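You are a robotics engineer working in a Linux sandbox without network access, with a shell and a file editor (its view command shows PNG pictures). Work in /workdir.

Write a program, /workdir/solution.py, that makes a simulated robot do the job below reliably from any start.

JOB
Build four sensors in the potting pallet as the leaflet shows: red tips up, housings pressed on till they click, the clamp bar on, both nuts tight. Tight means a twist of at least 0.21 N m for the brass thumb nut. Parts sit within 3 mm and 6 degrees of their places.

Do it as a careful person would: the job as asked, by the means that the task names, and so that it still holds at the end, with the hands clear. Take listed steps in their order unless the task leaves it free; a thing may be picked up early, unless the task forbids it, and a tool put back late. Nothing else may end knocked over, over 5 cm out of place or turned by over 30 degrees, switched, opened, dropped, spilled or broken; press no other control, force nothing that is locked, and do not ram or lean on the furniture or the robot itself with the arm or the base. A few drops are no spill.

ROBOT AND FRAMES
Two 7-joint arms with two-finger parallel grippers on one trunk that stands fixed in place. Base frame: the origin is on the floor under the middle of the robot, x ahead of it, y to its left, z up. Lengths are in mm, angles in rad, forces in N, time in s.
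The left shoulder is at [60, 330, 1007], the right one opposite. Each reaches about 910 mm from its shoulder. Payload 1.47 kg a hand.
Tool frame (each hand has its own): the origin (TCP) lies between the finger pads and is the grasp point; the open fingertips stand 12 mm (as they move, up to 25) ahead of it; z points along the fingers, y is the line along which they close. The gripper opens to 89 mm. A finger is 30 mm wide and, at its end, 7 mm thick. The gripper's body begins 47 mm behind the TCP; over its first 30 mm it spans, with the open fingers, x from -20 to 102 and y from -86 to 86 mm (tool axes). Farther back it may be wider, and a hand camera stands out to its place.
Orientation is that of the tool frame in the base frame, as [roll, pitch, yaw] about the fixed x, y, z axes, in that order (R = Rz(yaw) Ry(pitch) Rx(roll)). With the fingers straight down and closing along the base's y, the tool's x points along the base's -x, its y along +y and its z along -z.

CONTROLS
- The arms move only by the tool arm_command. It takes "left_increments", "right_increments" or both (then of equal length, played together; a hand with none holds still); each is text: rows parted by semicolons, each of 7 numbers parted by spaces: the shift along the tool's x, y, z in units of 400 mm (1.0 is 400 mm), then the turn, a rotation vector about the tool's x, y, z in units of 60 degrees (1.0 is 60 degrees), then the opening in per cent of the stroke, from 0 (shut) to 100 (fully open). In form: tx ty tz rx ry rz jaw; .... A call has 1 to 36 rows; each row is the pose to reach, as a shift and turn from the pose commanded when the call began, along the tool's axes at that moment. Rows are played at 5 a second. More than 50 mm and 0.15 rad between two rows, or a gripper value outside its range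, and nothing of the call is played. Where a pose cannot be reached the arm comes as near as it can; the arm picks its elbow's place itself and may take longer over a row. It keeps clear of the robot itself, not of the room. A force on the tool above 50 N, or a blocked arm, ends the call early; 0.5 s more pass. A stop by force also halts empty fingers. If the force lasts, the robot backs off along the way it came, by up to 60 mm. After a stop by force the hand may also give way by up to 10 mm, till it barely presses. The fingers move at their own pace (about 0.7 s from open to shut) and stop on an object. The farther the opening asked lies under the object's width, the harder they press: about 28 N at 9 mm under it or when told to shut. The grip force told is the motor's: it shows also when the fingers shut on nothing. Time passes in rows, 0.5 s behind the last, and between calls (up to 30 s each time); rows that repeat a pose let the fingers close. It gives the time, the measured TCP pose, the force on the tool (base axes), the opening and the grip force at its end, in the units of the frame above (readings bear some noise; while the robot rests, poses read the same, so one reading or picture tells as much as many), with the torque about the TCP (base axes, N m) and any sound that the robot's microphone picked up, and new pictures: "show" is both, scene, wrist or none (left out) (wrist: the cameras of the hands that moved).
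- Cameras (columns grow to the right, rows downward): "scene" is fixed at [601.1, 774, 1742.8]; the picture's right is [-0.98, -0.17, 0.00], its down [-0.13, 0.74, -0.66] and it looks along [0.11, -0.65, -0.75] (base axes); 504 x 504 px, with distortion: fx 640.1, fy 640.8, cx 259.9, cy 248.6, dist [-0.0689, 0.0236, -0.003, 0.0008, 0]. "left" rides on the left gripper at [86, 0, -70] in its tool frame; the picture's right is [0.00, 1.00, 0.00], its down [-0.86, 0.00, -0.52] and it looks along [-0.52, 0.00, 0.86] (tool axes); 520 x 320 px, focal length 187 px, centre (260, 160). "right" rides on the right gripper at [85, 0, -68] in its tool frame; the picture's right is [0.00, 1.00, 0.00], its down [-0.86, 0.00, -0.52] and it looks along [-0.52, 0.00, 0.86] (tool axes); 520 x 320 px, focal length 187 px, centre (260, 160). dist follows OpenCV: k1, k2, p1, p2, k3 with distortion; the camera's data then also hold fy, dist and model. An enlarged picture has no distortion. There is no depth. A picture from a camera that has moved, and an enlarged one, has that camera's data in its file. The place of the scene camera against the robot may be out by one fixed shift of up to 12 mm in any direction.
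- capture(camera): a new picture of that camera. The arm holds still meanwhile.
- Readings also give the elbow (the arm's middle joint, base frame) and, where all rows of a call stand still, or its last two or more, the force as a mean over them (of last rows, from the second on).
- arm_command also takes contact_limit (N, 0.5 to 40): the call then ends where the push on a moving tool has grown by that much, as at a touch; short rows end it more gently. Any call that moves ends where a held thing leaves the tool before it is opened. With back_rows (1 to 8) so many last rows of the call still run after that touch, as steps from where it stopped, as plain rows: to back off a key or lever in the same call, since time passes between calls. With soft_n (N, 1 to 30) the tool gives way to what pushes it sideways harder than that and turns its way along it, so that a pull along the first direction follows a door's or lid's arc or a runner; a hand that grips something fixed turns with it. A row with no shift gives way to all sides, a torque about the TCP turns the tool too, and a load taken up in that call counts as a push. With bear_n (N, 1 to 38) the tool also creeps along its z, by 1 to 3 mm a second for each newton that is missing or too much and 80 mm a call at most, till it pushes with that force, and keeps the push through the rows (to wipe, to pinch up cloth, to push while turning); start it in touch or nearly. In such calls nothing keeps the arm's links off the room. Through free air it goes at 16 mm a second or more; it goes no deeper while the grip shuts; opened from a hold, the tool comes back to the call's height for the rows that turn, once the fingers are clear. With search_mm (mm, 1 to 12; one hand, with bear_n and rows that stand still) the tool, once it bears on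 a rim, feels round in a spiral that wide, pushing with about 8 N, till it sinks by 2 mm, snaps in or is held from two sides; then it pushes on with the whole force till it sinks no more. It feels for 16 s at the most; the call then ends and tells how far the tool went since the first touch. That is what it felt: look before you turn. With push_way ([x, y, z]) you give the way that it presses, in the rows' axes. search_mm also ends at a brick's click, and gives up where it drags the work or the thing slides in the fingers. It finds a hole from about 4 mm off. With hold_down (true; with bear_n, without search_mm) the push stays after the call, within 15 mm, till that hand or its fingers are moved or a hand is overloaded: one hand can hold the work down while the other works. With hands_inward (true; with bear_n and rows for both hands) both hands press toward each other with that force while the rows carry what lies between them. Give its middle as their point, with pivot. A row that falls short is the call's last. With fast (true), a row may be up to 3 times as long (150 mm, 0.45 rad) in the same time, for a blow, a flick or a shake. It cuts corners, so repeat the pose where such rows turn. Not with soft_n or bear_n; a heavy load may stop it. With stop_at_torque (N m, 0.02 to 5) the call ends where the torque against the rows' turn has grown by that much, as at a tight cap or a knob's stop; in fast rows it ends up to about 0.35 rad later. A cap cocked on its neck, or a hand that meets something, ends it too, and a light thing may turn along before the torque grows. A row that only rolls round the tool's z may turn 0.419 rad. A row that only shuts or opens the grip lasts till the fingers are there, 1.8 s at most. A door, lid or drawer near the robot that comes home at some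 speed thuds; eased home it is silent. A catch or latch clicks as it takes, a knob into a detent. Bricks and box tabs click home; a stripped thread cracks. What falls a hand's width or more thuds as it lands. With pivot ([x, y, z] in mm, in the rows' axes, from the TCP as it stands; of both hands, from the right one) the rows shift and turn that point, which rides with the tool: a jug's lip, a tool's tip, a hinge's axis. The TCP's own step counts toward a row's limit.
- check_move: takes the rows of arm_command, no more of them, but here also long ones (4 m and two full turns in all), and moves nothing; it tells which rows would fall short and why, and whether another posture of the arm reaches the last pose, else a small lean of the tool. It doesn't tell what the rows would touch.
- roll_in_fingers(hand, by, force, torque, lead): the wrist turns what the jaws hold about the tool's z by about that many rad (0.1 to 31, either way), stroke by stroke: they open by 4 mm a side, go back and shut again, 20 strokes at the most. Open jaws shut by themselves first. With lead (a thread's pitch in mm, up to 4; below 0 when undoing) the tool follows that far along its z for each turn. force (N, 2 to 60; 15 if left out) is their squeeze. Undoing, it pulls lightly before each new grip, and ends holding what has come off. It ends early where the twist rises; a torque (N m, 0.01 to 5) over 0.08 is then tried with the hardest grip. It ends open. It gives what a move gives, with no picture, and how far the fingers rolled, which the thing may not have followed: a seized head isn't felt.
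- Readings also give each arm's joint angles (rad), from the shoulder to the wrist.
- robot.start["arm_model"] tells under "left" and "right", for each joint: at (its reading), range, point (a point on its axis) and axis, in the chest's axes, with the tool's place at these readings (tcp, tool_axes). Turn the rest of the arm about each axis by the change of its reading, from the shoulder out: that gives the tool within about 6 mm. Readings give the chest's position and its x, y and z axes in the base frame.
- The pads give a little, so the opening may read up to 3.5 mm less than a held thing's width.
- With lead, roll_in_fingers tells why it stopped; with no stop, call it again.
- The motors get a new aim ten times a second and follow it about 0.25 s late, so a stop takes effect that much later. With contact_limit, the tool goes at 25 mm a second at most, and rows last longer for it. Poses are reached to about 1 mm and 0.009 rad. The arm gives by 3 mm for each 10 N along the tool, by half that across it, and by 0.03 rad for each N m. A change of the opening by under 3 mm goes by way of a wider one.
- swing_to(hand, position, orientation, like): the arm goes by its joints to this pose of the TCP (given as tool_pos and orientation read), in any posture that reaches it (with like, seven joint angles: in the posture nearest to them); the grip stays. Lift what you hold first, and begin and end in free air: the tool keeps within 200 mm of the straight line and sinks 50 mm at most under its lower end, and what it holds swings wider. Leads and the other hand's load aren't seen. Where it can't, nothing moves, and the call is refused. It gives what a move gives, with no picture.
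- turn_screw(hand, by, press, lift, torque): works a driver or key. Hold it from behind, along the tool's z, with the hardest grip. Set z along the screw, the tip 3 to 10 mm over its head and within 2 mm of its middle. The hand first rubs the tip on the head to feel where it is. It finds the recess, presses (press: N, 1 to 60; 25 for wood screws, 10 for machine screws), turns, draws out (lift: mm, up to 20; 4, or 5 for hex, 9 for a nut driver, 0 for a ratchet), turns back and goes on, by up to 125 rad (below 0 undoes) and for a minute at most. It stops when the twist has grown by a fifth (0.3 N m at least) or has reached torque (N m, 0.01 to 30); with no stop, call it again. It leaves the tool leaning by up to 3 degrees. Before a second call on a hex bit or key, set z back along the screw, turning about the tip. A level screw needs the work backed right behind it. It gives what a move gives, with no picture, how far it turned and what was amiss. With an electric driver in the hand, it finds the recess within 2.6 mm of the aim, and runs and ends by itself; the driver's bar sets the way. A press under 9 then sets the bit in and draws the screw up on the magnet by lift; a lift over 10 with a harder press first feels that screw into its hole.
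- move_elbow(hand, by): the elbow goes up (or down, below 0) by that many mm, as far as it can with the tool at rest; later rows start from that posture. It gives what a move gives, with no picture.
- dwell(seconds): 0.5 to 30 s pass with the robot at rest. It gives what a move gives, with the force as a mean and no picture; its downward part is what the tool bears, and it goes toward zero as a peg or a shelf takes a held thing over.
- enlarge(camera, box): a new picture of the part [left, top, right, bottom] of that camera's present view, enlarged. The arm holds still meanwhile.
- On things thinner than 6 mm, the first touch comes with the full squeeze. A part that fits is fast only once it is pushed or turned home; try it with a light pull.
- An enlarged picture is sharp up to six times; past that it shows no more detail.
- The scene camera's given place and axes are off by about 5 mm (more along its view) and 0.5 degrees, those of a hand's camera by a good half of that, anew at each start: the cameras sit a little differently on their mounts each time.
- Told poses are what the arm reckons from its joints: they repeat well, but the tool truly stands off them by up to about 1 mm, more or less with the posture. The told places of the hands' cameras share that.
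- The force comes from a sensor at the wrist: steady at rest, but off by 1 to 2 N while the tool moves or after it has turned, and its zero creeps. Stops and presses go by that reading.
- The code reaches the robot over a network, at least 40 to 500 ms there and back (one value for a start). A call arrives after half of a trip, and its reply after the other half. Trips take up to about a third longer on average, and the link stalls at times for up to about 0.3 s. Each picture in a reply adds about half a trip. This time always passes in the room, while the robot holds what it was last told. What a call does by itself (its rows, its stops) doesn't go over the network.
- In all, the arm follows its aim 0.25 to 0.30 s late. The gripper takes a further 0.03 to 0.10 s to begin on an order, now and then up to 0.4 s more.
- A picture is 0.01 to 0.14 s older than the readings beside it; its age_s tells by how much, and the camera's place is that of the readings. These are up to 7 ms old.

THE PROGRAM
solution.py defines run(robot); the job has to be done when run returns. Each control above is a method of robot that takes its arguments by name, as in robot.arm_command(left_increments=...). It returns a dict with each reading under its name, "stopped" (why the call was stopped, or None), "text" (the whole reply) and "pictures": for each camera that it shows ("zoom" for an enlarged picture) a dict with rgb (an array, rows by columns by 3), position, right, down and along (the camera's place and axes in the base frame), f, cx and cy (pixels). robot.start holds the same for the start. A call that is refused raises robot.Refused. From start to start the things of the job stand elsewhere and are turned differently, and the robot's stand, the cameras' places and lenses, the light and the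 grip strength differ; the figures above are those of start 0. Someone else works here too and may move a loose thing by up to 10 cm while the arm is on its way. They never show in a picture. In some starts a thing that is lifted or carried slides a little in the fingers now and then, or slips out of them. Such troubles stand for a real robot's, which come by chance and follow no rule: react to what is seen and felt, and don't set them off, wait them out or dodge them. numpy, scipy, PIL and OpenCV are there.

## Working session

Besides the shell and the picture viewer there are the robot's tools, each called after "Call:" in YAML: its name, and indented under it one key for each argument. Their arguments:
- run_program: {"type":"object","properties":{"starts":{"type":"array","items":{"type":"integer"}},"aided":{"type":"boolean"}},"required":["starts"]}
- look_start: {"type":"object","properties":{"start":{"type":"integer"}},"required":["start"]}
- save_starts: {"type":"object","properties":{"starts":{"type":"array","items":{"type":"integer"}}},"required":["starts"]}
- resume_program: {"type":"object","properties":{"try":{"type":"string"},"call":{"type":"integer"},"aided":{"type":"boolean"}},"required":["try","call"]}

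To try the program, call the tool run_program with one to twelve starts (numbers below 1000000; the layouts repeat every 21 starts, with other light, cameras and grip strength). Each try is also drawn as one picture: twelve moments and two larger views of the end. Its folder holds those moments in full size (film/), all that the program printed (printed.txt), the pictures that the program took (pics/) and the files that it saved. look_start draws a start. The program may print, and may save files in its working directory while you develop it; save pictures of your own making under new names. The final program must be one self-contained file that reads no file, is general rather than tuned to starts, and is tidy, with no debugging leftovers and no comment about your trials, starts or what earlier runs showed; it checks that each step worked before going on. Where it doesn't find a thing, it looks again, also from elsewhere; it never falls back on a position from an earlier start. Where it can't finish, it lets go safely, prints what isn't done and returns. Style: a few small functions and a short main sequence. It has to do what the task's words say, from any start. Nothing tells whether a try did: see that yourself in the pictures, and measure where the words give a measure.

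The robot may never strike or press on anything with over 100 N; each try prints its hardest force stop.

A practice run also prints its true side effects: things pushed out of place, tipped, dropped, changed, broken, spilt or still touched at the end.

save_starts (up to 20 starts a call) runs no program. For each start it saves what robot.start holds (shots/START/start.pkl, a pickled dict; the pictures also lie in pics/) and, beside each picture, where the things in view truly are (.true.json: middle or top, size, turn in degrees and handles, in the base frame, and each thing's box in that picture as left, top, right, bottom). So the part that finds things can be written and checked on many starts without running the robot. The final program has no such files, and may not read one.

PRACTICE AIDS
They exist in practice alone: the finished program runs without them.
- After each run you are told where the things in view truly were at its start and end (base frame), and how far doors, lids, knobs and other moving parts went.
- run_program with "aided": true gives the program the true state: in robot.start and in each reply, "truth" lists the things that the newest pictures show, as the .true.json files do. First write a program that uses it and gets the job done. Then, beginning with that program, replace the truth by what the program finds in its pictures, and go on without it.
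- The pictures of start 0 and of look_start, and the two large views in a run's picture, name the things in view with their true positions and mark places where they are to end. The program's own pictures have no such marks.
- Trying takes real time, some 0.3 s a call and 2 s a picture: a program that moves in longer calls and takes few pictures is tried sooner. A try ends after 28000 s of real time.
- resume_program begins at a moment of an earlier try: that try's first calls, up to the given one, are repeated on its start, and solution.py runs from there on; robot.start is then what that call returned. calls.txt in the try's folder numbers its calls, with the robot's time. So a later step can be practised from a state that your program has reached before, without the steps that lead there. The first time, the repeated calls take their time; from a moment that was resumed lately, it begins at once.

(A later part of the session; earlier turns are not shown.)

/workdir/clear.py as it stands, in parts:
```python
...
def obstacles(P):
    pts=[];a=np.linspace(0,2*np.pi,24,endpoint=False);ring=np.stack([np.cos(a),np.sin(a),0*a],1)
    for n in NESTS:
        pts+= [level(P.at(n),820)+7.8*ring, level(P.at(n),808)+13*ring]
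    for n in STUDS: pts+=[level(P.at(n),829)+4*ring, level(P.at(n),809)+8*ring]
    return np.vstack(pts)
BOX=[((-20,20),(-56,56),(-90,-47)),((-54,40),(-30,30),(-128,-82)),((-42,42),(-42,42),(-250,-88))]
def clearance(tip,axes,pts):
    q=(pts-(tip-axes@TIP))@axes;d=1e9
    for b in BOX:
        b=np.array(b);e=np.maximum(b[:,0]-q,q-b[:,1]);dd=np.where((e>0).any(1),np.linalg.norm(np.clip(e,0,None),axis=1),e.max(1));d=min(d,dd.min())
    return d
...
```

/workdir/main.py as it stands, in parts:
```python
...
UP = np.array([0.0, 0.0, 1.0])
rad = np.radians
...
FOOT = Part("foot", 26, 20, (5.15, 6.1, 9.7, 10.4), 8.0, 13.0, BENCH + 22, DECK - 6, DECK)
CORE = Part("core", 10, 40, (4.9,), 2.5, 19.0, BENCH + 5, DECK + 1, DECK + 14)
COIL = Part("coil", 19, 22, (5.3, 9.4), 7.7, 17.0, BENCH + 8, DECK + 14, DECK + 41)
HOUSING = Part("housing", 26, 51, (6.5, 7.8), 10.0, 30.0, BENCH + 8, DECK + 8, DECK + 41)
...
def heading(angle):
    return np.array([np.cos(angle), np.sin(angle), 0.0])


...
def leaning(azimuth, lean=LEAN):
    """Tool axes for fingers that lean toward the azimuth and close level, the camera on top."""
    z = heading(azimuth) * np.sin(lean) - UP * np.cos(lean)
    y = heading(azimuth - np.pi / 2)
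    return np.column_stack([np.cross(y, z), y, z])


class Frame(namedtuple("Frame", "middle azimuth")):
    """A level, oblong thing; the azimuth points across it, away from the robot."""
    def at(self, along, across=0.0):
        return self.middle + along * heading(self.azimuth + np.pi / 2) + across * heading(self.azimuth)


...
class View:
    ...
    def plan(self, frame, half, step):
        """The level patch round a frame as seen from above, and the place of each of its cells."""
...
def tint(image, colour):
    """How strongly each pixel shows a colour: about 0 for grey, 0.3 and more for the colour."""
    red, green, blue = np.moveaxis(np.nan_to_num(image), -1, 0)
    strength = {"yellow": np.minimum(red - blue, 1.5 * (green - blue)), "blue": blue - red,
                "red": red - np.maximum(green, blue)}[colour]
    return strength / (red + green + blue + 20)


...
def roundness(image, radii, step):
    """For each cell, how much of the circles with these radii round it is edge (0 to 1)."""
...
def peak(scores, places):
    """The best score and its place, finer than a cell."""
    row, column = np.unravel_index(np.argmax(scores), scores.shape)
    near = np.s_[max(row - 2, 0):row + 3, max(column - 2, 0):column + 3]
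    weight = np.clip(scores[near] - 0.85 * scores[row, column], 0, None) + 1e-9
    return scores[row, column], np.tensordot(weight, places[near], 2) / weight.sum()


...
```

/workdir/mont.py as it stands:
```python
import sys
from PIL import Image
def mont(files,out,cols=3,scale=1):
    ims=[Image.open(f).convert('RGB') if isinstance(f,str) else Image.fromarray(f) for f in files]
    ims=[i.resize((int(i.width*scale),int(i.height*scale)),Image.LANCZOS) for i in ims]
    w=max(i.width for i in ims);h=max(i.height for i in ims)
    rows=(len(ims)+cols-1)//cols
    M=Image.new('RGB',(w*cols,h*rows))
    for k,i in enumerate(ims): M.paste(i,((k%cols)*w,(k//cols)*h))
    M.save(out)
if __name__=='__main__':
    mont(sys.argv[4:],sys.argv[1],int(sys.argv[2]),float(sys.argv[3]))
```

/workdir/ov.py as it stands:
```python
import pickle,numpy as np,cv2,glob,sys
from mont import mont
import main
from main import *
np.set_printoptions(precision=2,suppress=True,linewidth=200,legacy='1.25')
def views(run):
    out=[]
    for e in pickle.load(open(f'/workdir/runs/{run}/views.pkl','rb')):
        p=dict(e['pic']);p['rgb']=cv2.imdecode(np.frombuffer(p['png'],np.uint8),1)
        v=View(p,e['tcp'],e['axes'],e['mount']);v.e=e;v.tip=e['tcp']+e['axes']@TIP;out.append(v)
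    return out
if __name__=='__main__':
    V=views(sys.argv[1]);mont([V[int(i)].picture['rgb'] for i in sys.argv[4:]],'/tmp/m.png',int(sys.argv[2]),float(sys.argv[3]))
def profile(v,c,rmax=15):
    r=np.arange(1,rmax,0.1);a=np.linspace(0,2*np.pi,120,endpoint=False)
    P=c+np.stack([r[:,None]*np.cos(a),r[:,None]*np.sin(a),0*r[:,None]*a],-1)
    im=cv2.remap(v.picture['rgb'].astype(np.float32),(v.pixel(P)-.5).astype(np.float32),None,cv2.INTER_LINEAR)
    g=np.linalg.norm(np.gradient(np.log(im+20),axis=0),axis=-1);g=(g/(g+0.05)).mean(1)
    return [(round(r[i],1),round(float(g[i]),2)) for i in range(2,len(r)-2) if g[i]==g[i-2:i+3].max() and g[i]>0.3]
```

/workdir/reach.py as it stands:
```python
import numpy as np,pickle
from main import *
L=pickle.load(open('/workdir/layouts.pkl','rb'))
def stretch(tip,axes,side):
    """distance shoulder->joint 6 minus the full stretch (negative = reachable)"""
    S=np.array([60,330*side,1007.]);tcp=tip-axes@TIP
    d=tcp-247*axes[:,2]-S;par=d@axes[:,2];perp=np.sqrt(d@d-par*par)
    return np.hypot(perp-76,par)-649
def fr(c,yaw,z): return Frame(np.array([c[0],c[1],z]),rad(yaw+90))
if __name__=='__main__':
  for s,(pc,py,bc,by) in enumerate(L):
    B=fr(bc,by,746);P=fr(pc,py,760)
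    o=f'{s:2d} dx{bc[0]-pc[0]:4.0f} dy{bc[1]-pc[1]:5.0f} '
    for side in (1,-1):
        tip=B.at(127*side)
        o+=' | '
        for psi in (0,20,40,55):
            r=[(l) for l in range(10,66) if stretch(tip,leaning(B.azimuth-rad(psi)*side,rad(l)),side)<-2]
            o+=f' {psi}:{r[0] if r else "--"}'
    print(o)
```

View /tmp/m.png

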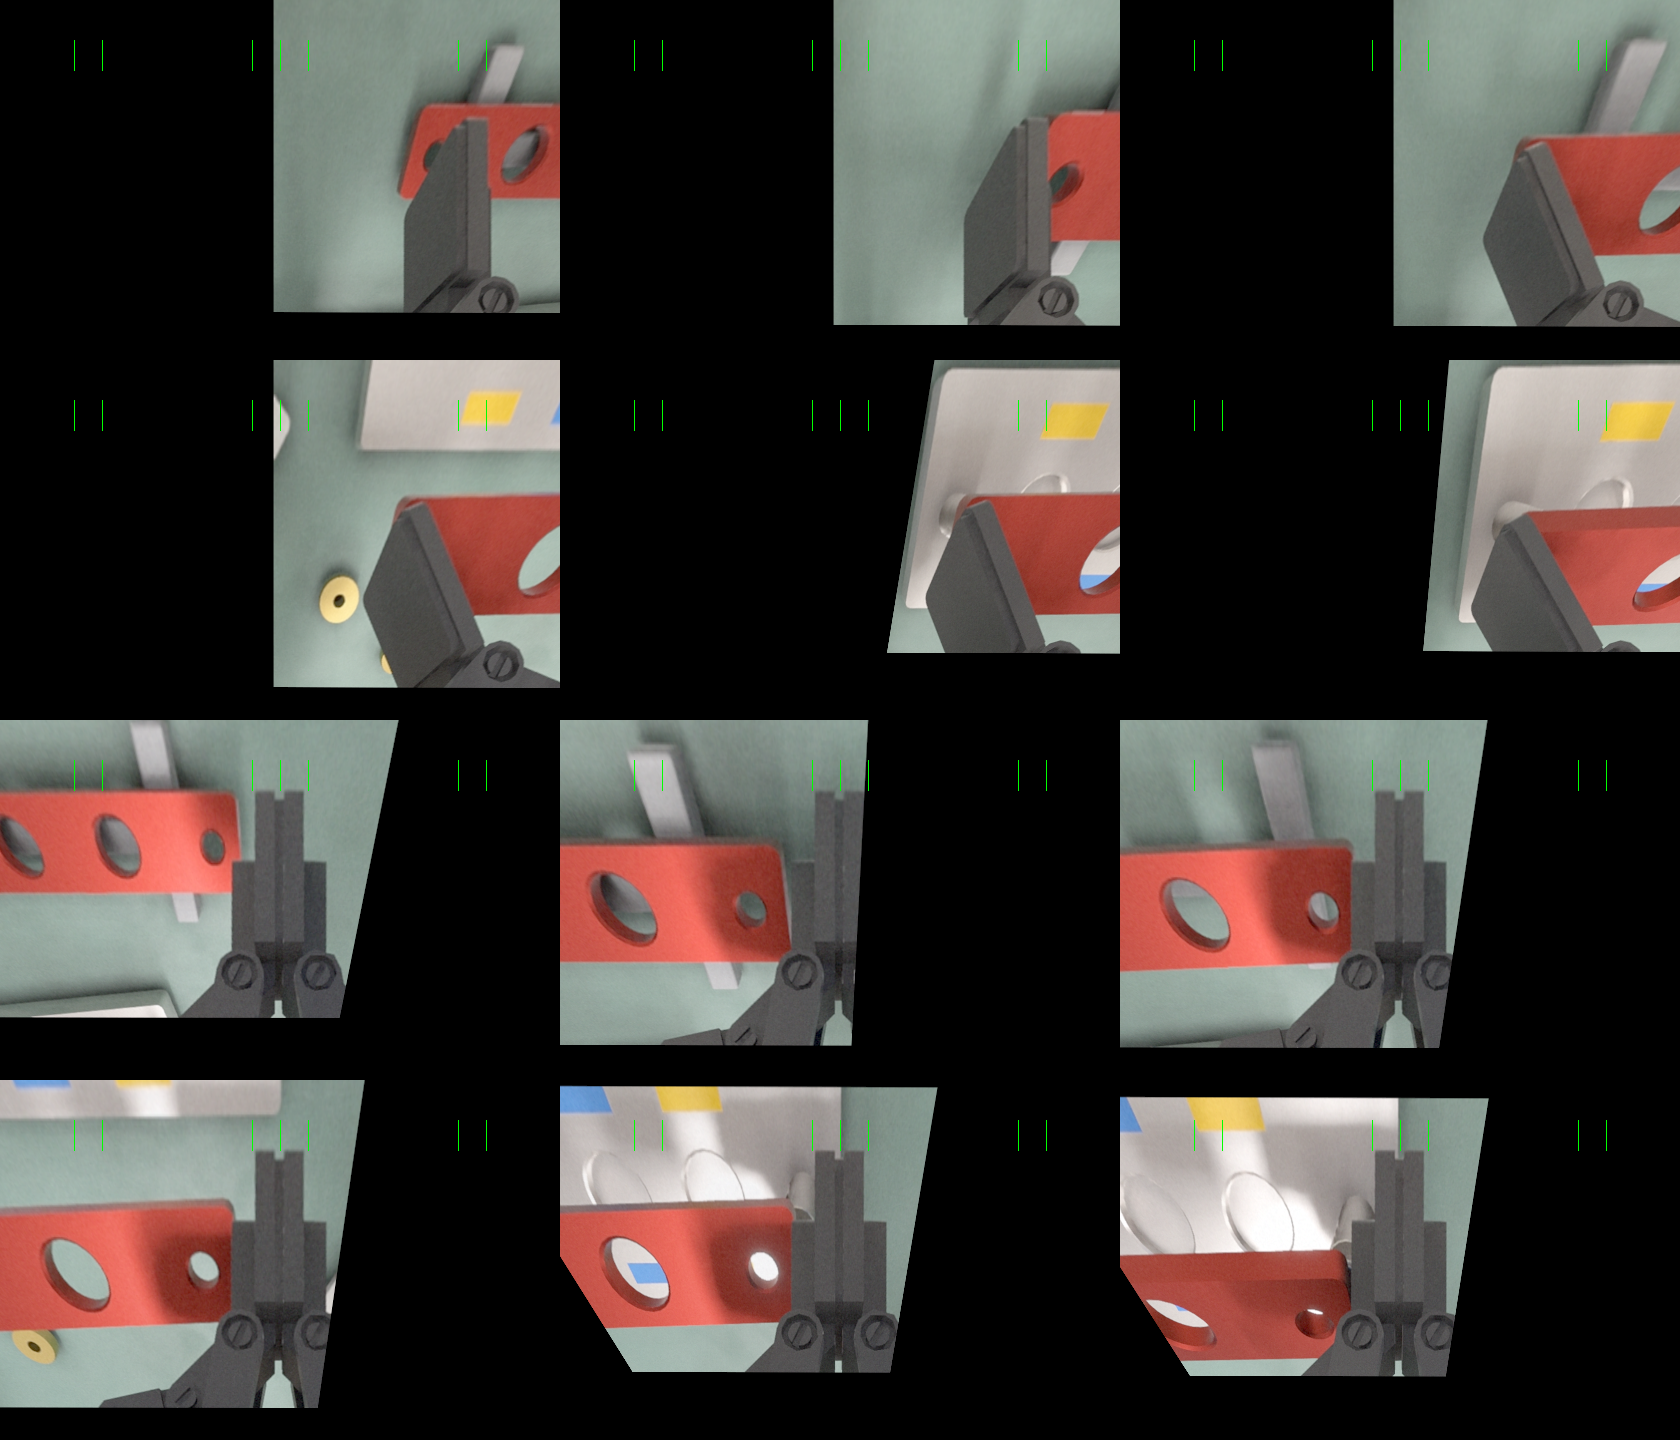

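```bash
cd /workdir
cat > clear3.py <<'E'
from clear import *
import clear
clear.BOX[:]=[((-20,20),(-46,46),(-90,-47)),((-15,15),(-58,58),(-90,-40)),((-54,40),(-30,30),(-128,-82)),((-40,40),(-40,40),(-250,-88))]
def axes_of(az,lean,roll,side):
    return Rotation.from_rotvec(-heading(az)*roll*side).as_matrix()@leaning(az,lean)
for s,(pc,py,bc,by) in enumerate(L):
    P=fr(pc,py,760)
    o=f'{s:2d} dx{bc[0]-pc[0]:4.0f} dy{bc[1]-pc[1]:5.0f} '
    for side in (1,-1):
        o+=' | '
        for roll,z in ((0,749),(10,745),(20,745),(30,746)):
            B=fr(bc,by,z)
            tip=B.at((127-(752-z)*np.tan(rad(roll)))*side)
            r=[l for l in range(10,66) if stretch(tip,axes_of(B.azimuth,rad(l),rad(roll),side),side)<-3]
            if not r: o+='   ---  '; continue
            l=r[0];o+=f' {l}:{clearance(tip,axes_of(B.azimuth,rad(l),rad(roll),side),obstacles(P)):4.0f}'
    print(o)
print(axes_of(0,rad(30),rad(20),1))
E
python3 clear3.py
```

```text
 0 dx 133 dy   40  |  37:  52 37:  66 39:  75 40:  84 |  30:  19 23:  26 18:  35 14:  43
 1 dx 119 dy  -66  |  40:   7 38:   6 36:   9 34:  14 |  28:  50 25:  65 24:  79 23:  93
 2 dx 118 dy   44  |  23:  30 21:  44 19:  60 18:  74 |  32:  34 30:  39 28:  48 27:  54
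 3 dx 143 dy  -46  |  36:   2 33:   4 30:   9 28:  15 |  34:  69 33:  83 32:  97 32: 106
 4 dx  96 dy   -6  |  26:  17 24:  21 22:  28 21:  37 |  26:  -0 24:   8 22:  22 21:  37
 5 dx 103 dy  -34  |  29:  -1 26:   2 23:   8 21:  13 |  27:  33 26:  46 25:  59 25:  71
 6 dx 111 dy   -6  |  27:  13 25:  18 24:  27 24:  37 |  24:  33 21:  39 18:  49 16:  59
 7 dx 112 dy    7  |  26:  38 26:  45 26:  55 27:  63 |  23:  12 18:  20 14:  29 11:  38
 8 dx 131 dy  -22  |  32:  56 31:  63 30:  71 30:  78 |  24:  11 20:  23 17:  39 15:  54
 9 dx 166 dy  106  |  11:  79 10:  82 10:  86 10:  92 |    ---     ---     ---     ---  
10 dx 114 dy   48  |  16:  45 14:  60 13:  75 13:  89 |  27:  33 23:  41 21:  47 19:  53
11 dx 134 dy  -31  |  31:   7 28:  11 25:  17 23:  23 |  29:  64 27:  77 26:  89 26:  98
12 dx 107 dy  -71  |  29:  16 25:  25 23:  28 21:  32 |  20:  59 18:  76 17:  87 17:  96
13 dx 108 dy   12  |  26:  30 24:  37 22:  48 21:  58 |  31:  -1 29:   3 27:  10 25:  22
14 dx 117 dy -110  |  38:  21 36:  25 35:  25 35:  25 |  10:  98 10: 110 10: 124 10: 134
15 dx 109 dy  -69  |  24:  11 18:  12 14:   7 10:  12 |  26:  77 26:  91 27: 102 28: 112
16 dx 104 dy   51  |  21:  41 18:  56 16:  71 14:  87 |  31:   9 29:  10 28:  12 27:  15
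17 dx 131 dy   -1  |  34:  21 32:  29 31:  40 31:  49 |  28:  35 25:  41 22:  49 20:  58
18 dx 136 dy  -94  |  39:  25 37:  30 35:  32 34:  34 |  18:  90 16: 104 14: 119 12: 135
19 dx 118 dy  -87  |  34:  -2 29:   2 25:   9 22:  -0 |  26:  92 26: 105 25: 118 26: 129
[[ 8.66025404e-01  6.12323400e-17  5.00000000e-01]
 [ 1.71010072e-01 -9.39692621e-01 -2.96198133e-01]
 [ 4.69846310e-01  3.42020143e-01 -8.13797681e-01]]
```

```bash
cd /workdir && cat > a2.py <<'E'
from ov import *
import main
V=views('010_start1')
for part,col,ids in ((FOOT,'grey',(16,22,25)),(CORE,'red',(28,31,34,37)),(COIL,'yellow',(42,51)),(COIL,'blue',(45,48)),(HOUSING,'yellow',(54,63)),(HOUSING,'blue',(57,60))):
    for i in ids:
        v=V[i];top=v.tip+UP*part.depth
        image,places=v.plan(Frame(top,0.),(20,20),0.15)
        r=roundness(image,part.rings,0.15);r[:100]=0;r[-100:]=0;r[:,:100]=0;r[:,-100:]=0
        s,p=peak(r,places)
        face=np.abs(np.linalg.norm(places-p,axis=-1)-part.face)<0.7
        print(part.name,i,round(s,2),p-top,profile(v,p),image[face].mean(0),{c:round(float(np.median(tint(image,c)[face])),2) for c in('red','yellow','blue')})
for part,ids in ((FOOT,(14,20)),(CORE,(26,29)),(COIL,(40,43)),(HOUSING,(52,55,58,61))):
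    for i in ids:
        v=V[i];top=v.e['point']
        image,places=v.plan(Frame(top,0.),(20,20),0.15)
        r=roundness(image,part.rings,0.15);r[:100]=0;r[-100:]=0;r[:,:100]=0;r[:,-100:]=0
        s,p=peak(r,places)
        print(part.name,i,round(s,2),p-top,profile(v,p))
mont([V[i].picture['rgb'] for i in (42,45,52,54,55,57,53,56,62)],'/tmp/m.png',3,1)
E
python3 a2.py
```

```text
foot 16 0.61 [-0.08  0.19  0.  ] [(3.3, 0.4), (5.1, 0.79), (6.1, 0.89), (9.7, 0.83), (10.3, 0.73), (11.0, 0.36), (12.3, 0.55)] [154.21 148.06 140.94] {'red': 0.01, 'yellow': 0.02, 'blue': -0.03}
foot 22 0.61 [0.44 0.02 0.  ] [(3.2, 0.36), (4.0, 0.3), (5.1, 0.82), (6.1, 0.84), (9.7, 0.79), (10.4, 0.78), (12.4, 0.68)] [142.86 137.09 130.44] {'red': 0.01, 'yellow': 0.02, 'blue': -0.03}
foot 25 0.67 [-0.14  0.14  0.  ] [(3.5, 0.43), (5.1, 0.75), (6.1, 0.92), (9.7, 0.89), (10.4, 0.84), (11.3, 0.38), (12.4, 0.59)] [190.85 185.08 177.66] {'red': 0.01, 'yellow': 0.02, 'blue': -0.03}
core 28 0.62 [0.09 0.16 0.  ] [(1.3, 0.32), (1.8, 0.3), (2.6, 0.33), (3.4, 0.37), (4.2, 0.86), (4.9, 0.75), (5.8, 0.36), (6.9, 0.47), (7.3, 0.44), (8.7, 0.4), (9.9, 0.37), (11.0, 0.33), (11.5, 0.31), (11.8, 0.31), (12.1, 0.3), (12.4, 0.31), (13.2, 0.31), (14.0, 0.32)] [56.57 33.61 33.41] {'red': 0.16, 'yellow': 0.0, 'blue': -0.16}
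core 31 0.66 [0.05 0.15 0.  ] [(1.7, 0.32), (2.2, 0.35), (2.6, 0.33), (3.4, 0.38), (4.2, 0.84), (4.9, 0.79), (6.1, 0.33), (6.4, 0.32), (8.3, 0.44), (9.1, 0.46), (9.9, 0.33), (10.6, 0.33), (11.5, 0.31), (12.7, 0.31), (13.7, 0.33), (14.3, 0.32)] [54.33 30.59 30.38] {'red': 0.17, 'yellow': 0.0, 'blue': -0.17}
core 34 0.59 [-0.    0.03  0.  ] [(1.3, 0.39), (1.6, 0.37), (2.2, 0.37), (2.8, 0.36), (3.2, 0.36), (3.5, 0.36), (4.2, 0.79), (4.8, 0.75), (6.3, 0.43), (7.2, 0.42), (8.1, 0.42), (8.6, 0.4), (9.6, 0.34), (10.1, 0.36), (10.9, 0.31), (11.6, 0.3), (12.0, 0.31), (12.4, 0.32), (13.1, 0.32), (13.9, 0.34)] [42.88 22.93 22.59] {'red': 0.18, 'yellow': 0.0, 'blue': -0.19}
core 37 0.6 [-0.32  0.2   0.  ] [(2.0, 0.32), (2.5, 0.35), (3.2, 0.33), (3.5, 0.32), (4.2, 0.86), (4.9, 0.77), (5.7, 0.39), (6.1, 0.39), (6.8, 0.4), (7.1, 0.41), (7.5, 0.41), (8.3, 0.43), (9.4, 0.33), (10.1, 0.34), (10.5, 0.34), (13.0, 0.3), (13.3, 0.3), (13.7, 0.31), (14.1, 0.32)] [71.75 46.18 45.82] {'red': 0.14, 'yellow': 0.0, 'blue': -0.14}
coil 42 0.64 [-0.39  0.17  0.  ] [(1.5, 0.47), (2.2, 0.44), (2.7, 0.37), (3.2, 0.43), (3.8, 0.45), (4.6, 0.4), (5.5, 0.85), (6.1, 0.84), (7.8, 0.31), (8.3, 0.3), (9.5, 0.71), (10.8, 0.39), (11.1, 0.38), (11.5, 0.38), (12.8, 0.35), (13.6, 0.37), (14.0, 0.34), (14.5, 0.34)] [136.25 102.56  41.48] {'red': 0.11, 'yellow': 0.3, 'blue': -0.31}
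coil 51 0.64 [0.19 0.31 0.  ] [(1.9, 0.45), (2.6, 0.44), (3.4, 0.4), (4.0, 0.5), (5.5, 0.85), (6.1, 0.78), (7.1, 0.31), (7.9, 0.32), (8.5, 0.35), (9.5, 0.72), (10.4, 0.4), (11.1, 0.43), (11.8, 0.3), (12.7, 0.34), (13.0, 0.37), (13.5, 0.36), (14.3, 0.33)] [125.16  93.38  35.67] {'red': 0.12, 'yellow': 0.31, 'blue': -0.32}
coil 45 0.63 [0.12 0.36 0.  ] [(1.9, 0.47), (2.5, 0.51), (3.1, 0.42), (4.1, 0.54), (4.7, 0.47), (5.4, 0.84), (6.1, 0.8), (9.5, 0.72), (10.9, 0.4), (12.1, 0.31), (13.4, 0.38), (13.8, 0.38), (14.6, 0.33)] [ 49.57  73.55 118.94] {'red': -0.26, 'yellow': -0.26, 'blue': 0.26}
coil 48 0.62 [0.25 0.37 0.  ] [(1.4, 0.36), (2.0, 0.44), (2.6, 0.47), (4.0, 0.5), (4.5, 0.47), (5.4, 0.84), (6.1, 0.79), (8.4, 0.31), (9.5, 0.7), (10.5, 0.39), (11.3, 0.31), (12.7, 0.32), (13.6, 0.38), (14.4, 0.34)] [ 46.13  70.1  114.57] {'red': -0.27, 'yellow': -0.27, 'blue': 0.27}
housing 54 0.59 [-0.29  0.29 -0.  ] [(2.6, 0.44), (3.4, 0.41), (4.8, 0.41), (5.9, 0.69), (6.3, 0.65), (7.5, 0.68), (8.0, 0.7), (9.3, 0.36), (9.6, 0.37), (11.4, 0.66), (12.5, 0.31), (13.0, 0.3), (14.2, 0.35)] [128.63  94.5   35.19] {'red': 0.12, 'yellow': 0.33, 'blue': -0.35}
housing 63 0.55 [0.45 0.28 0.  ] [(1.2, 0.35), (1.9, 0.35), (2.5, 0.46), (3.3, 0.42), (4.3, 0.44), (4.6, 0.43), (5.9, 0.67), (6.3, 0.79), (7.3, 0.71), (7.9, 0.75), (8.6, 0.34), (9.1, 0.35), (9.6, 0.35), (9.9, 0.36), (10.2, 0.37), (11.2, 0.7), (13.1, 0.33), (13.8, 0.35), (14.3, 0.38)] [109.46  79.67  28.04] {'red': 0.13, 'yellow': 0.33, 'blue': -0.35}
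housing 57 0.54 [-0.44  0.15  0.  ] [(2.5, 0.44), (3.3, 0.45), (4.2, 0.4), (4.5, 0.41), (5.0, 0.39), (5.8, 0.56), (6.2, 0.66), (7.3, 0.62), (7.8, 0.66), (9.3, 0.37), (9.8, 0.35), (11.1, 0.67), (11.8, 0.54), (12.6, 0.3), (14.2, 0.35), (14.5, 0.35)] [ 44.75  70.04 116.98] {'red': -0.29, 'yellow': -0.29, 'blue': 0.29}
housing 60 0.56 [ 0.02  0.45 -0.  ] [(2.5, 0.44), (3.3, 0.44), (4.1, 0.39), (4.6, 0.4), (5.9, 0.58), (6.3, 0.78), (7.2, 0.71), (7.9, 0.73), (8.5, 0.34), (8.9, 0.35), (9.6, 0.35), (10.0, 0.34), (10.6, 0.5), (11.2, 0.67), (11.8, 0.54), (13.9, 0.33), (14.5, 0.33)] [ 52.7   80.35 132.09] {'red': -0.28, 'yellow': -0.28, 'blue': 0.28}
foot 14 0.35 [0.74 1.28 0.  ] [(5.1, 0.63), (6.1, 0.64), (9.7, 0.49), (10.4, 0.52), (12.6, 0.52)]
foot 20 0.51 [1.13 0.93 0.  ] [(3.9, 0.32), (5.1, 0.71), (6.1, 0.76), (9.7, 0.7), (10.4, 0.6), (12.6, 0.63)]
core 26 0.62 [0.31 0.87 0.  ] [(4.3, 0.47), (5.0, 0.7), (5.8, 0.69)]
core 29 0.61 [-0.01  0.1   0.  ] [(4.3, 0.47), (5.3, 0.72), (6.0, 0.51)]
coil 40 0.71 [0.16 0.32 0.  ] [(1.6, 0.41), (2.5, 0.44), (3.3, 0.42), (4.6, 0.66), (5.3, 0.75), (6.2, 0.57), (9.3, 0.74)]
coil 43 0.65 [0.04 0.55 0.  ] [(1.7, 0.44), (2.1, 0.43), (2.7, 0.45), (3.2, 0.42), (3.5, 0.44), (4.6, 0.68), (5.2, 0.71), (6.1, 0.48), (9.4, 0.75)]
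housing 52 0.41 [-0.77 -1.6  -0.  ] [(1.8, 0.33), (2.2, 0.34), (2.7, 0.37), (3.1, 0.4), (3.8, 0.35), (4.7, 0.33), (5.8, 0.61), (6.7, 0.6), (7.6, 0.44), (11.7, 0.59)]
housing 55 0.39 [-0.12  1.64 -0.  ] [(1.5, 0.33), (2.4, 0.43), (3.5, 0.45), (4.3, 0.34), (4.7, 0.33), (6.3, 0.78), (7.3, 0.49), (7.9, 0.36), (10.8, 0.3), (11.7, 0.59)]
housing 58 0.4 [-0.11  0.15  0.  ] [(2.5, 0.47), (3.4, 0.43), (4.2, 0.35), (4.5, 0.35), (6.2, 0.77), (7.3, 0.47), (8.0, 0.39), (10.8, 0.31), (11.7, 0.59)]
housing 61 0.4 [-0.15  2.26 -0.  ] [(2.5, 0.35), (3.0, 0.39), (3.7, 0.37), (4.7, 0.32), (6.0, 0.7), (7.6, 0.52), (8.3, 0.34), (8.6, 0.31), (10.9, 0.35), (12.0, 0.64)]
```

View /tmp/m.png

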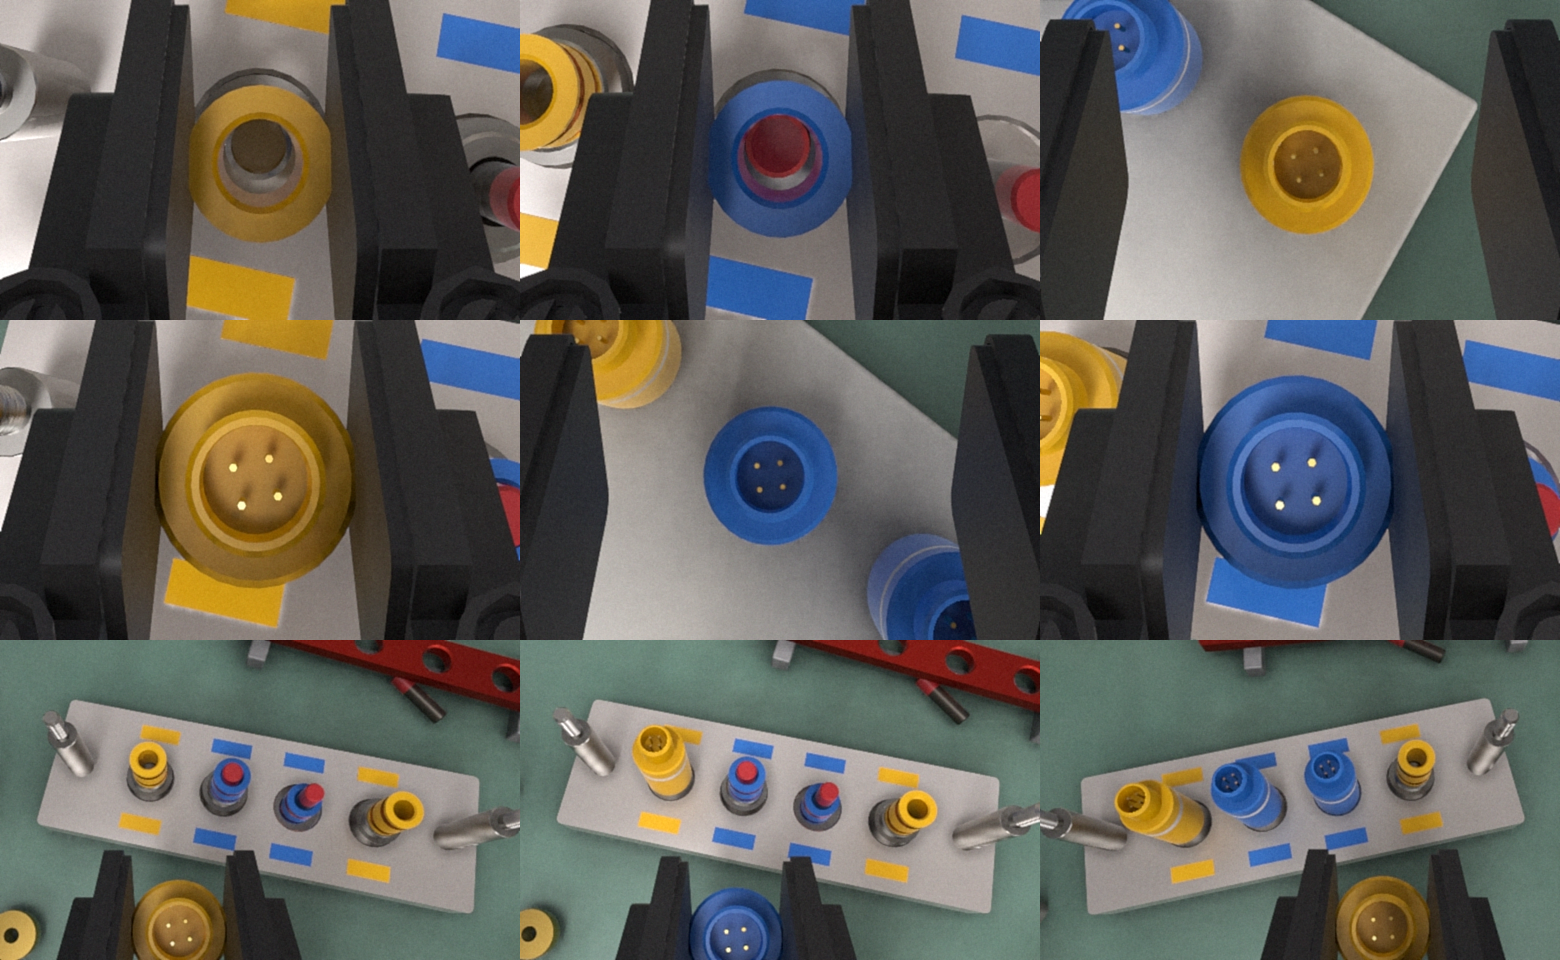

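```bash
cd /workdir && cp main.py main_v1.py
cat > clear4.py <<'E'
from clear import *
import clear
clear.BOX[:]=[((-20,20),(-46,46),(-90,-47)),((-15,15),(-58,58),(-90,-40)),((-54,40),(-30,30),(-128,-82)),((-40,40),(-40,40),(-250,-88))]
def axes_of(az,lean,roll,side):
    return Rotation.from_rotvec(-heading(az)*roll*side).as_matrix()@leaning(az,lean)
for roll in (15,20,25,30):
  for lmin in (12,16,20):
    out=[]
    for s,(pc,py,bc,by) in enumerate(L):
        P=fr(pc,py,760);B=fr(bc,by,744);c=99
        for side in (1,-1):
            for l in range(lmin,60):
                ax=axes_of(B.azimuth,rad(l),rad(roll),side);back=min(3/np.tan(rad(l))-3*np.tan(rad(l)),11)
                tip=B.at(124.5*side,-back)
                if max(stretch(tip+UP*z+heading(B.azimuth+np.pi/2)*side*7,ax,side) for z in (0,100))<-2 and stretch(tip,ax,side)<-2:
                    c=min(c,*[clearance(tip+heading(B.azimuth+np.pi/2)*side*k,ax,obstacles(P)) for k in(0,7)]);break
        out.append(int(round(c)))
    print(roll,lmin,out,min(out))
E
python3 clear4.py
```

```text
15 12 [27, 10, 44, 6, 14, 3, 19, 20, 28, 69, 41, 14, 25, 5, 24, 4, 9, 34, 31, 4] 3
15 16 [27, 10, 44, 6, 14, 3, 19, 15, 28, 63, 41, 14, 25, 5, 24, 3, 9, 34, 31, 4] 3
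15 20 [24, 10, 44, 6, 14, 3, 19, 9, 24, 57, 41, 14, 25, 5, 24, 1, 9, 34, 31, 4] 1
20 12 [31, 12, 48, 10, 22, 5, 25, 23, 37, 72, 45, 16, 28, 9, 25, -2, 11, 39, 32, 3] -2
20 16 [29, 12, 48, 10, 22, 5, 25, 16, 35, 66, 45, 16, 28, 9, 25, -5, 11, 39, 32, 3] -5
20 20 [23, 12, 48, 10, 22, 5, 25, 10, 31, 61, 42, 16, 28, 9, 25, -5, 11, 39, 32, 3] -5
25 12 [34, 14, 51, 12, 30, 8, 30, 24, 46, 75, 48, 19, 29, 15, 24, -3, 12, 44, 33, -2] -3
25 16 [29, 14, 51, 12, 30, 8, 30, 18, 42, 69, 48, 19, 29, 15, 24, -9, 12, 44, 33, -2] -9
25 20 [23, 14, 51, 12, 29, 7, 30, 11, 38, 65, 44, 19, 27, 15, 24, -11, 12, 44, 33, -2] -11
30 12 [36, 14, 54, 14, 35, 10, 37, 27, 54, 80, 50, 22, 31, 22, 24, -3, 12, 48, 33, -2] -3
30 16 [29, 14, 54, 14, 35, 10, 37, 21, 49, 74, 50, 22, 31, 22, 24, -10, 12, 48, 33, -2] -10
30 20 [22, 14, 54, 14, 34, 7, 37, 15, 45, 69, 44, 22, 27, 22, 24, -15, 12, 48, 33, -2] -15
```

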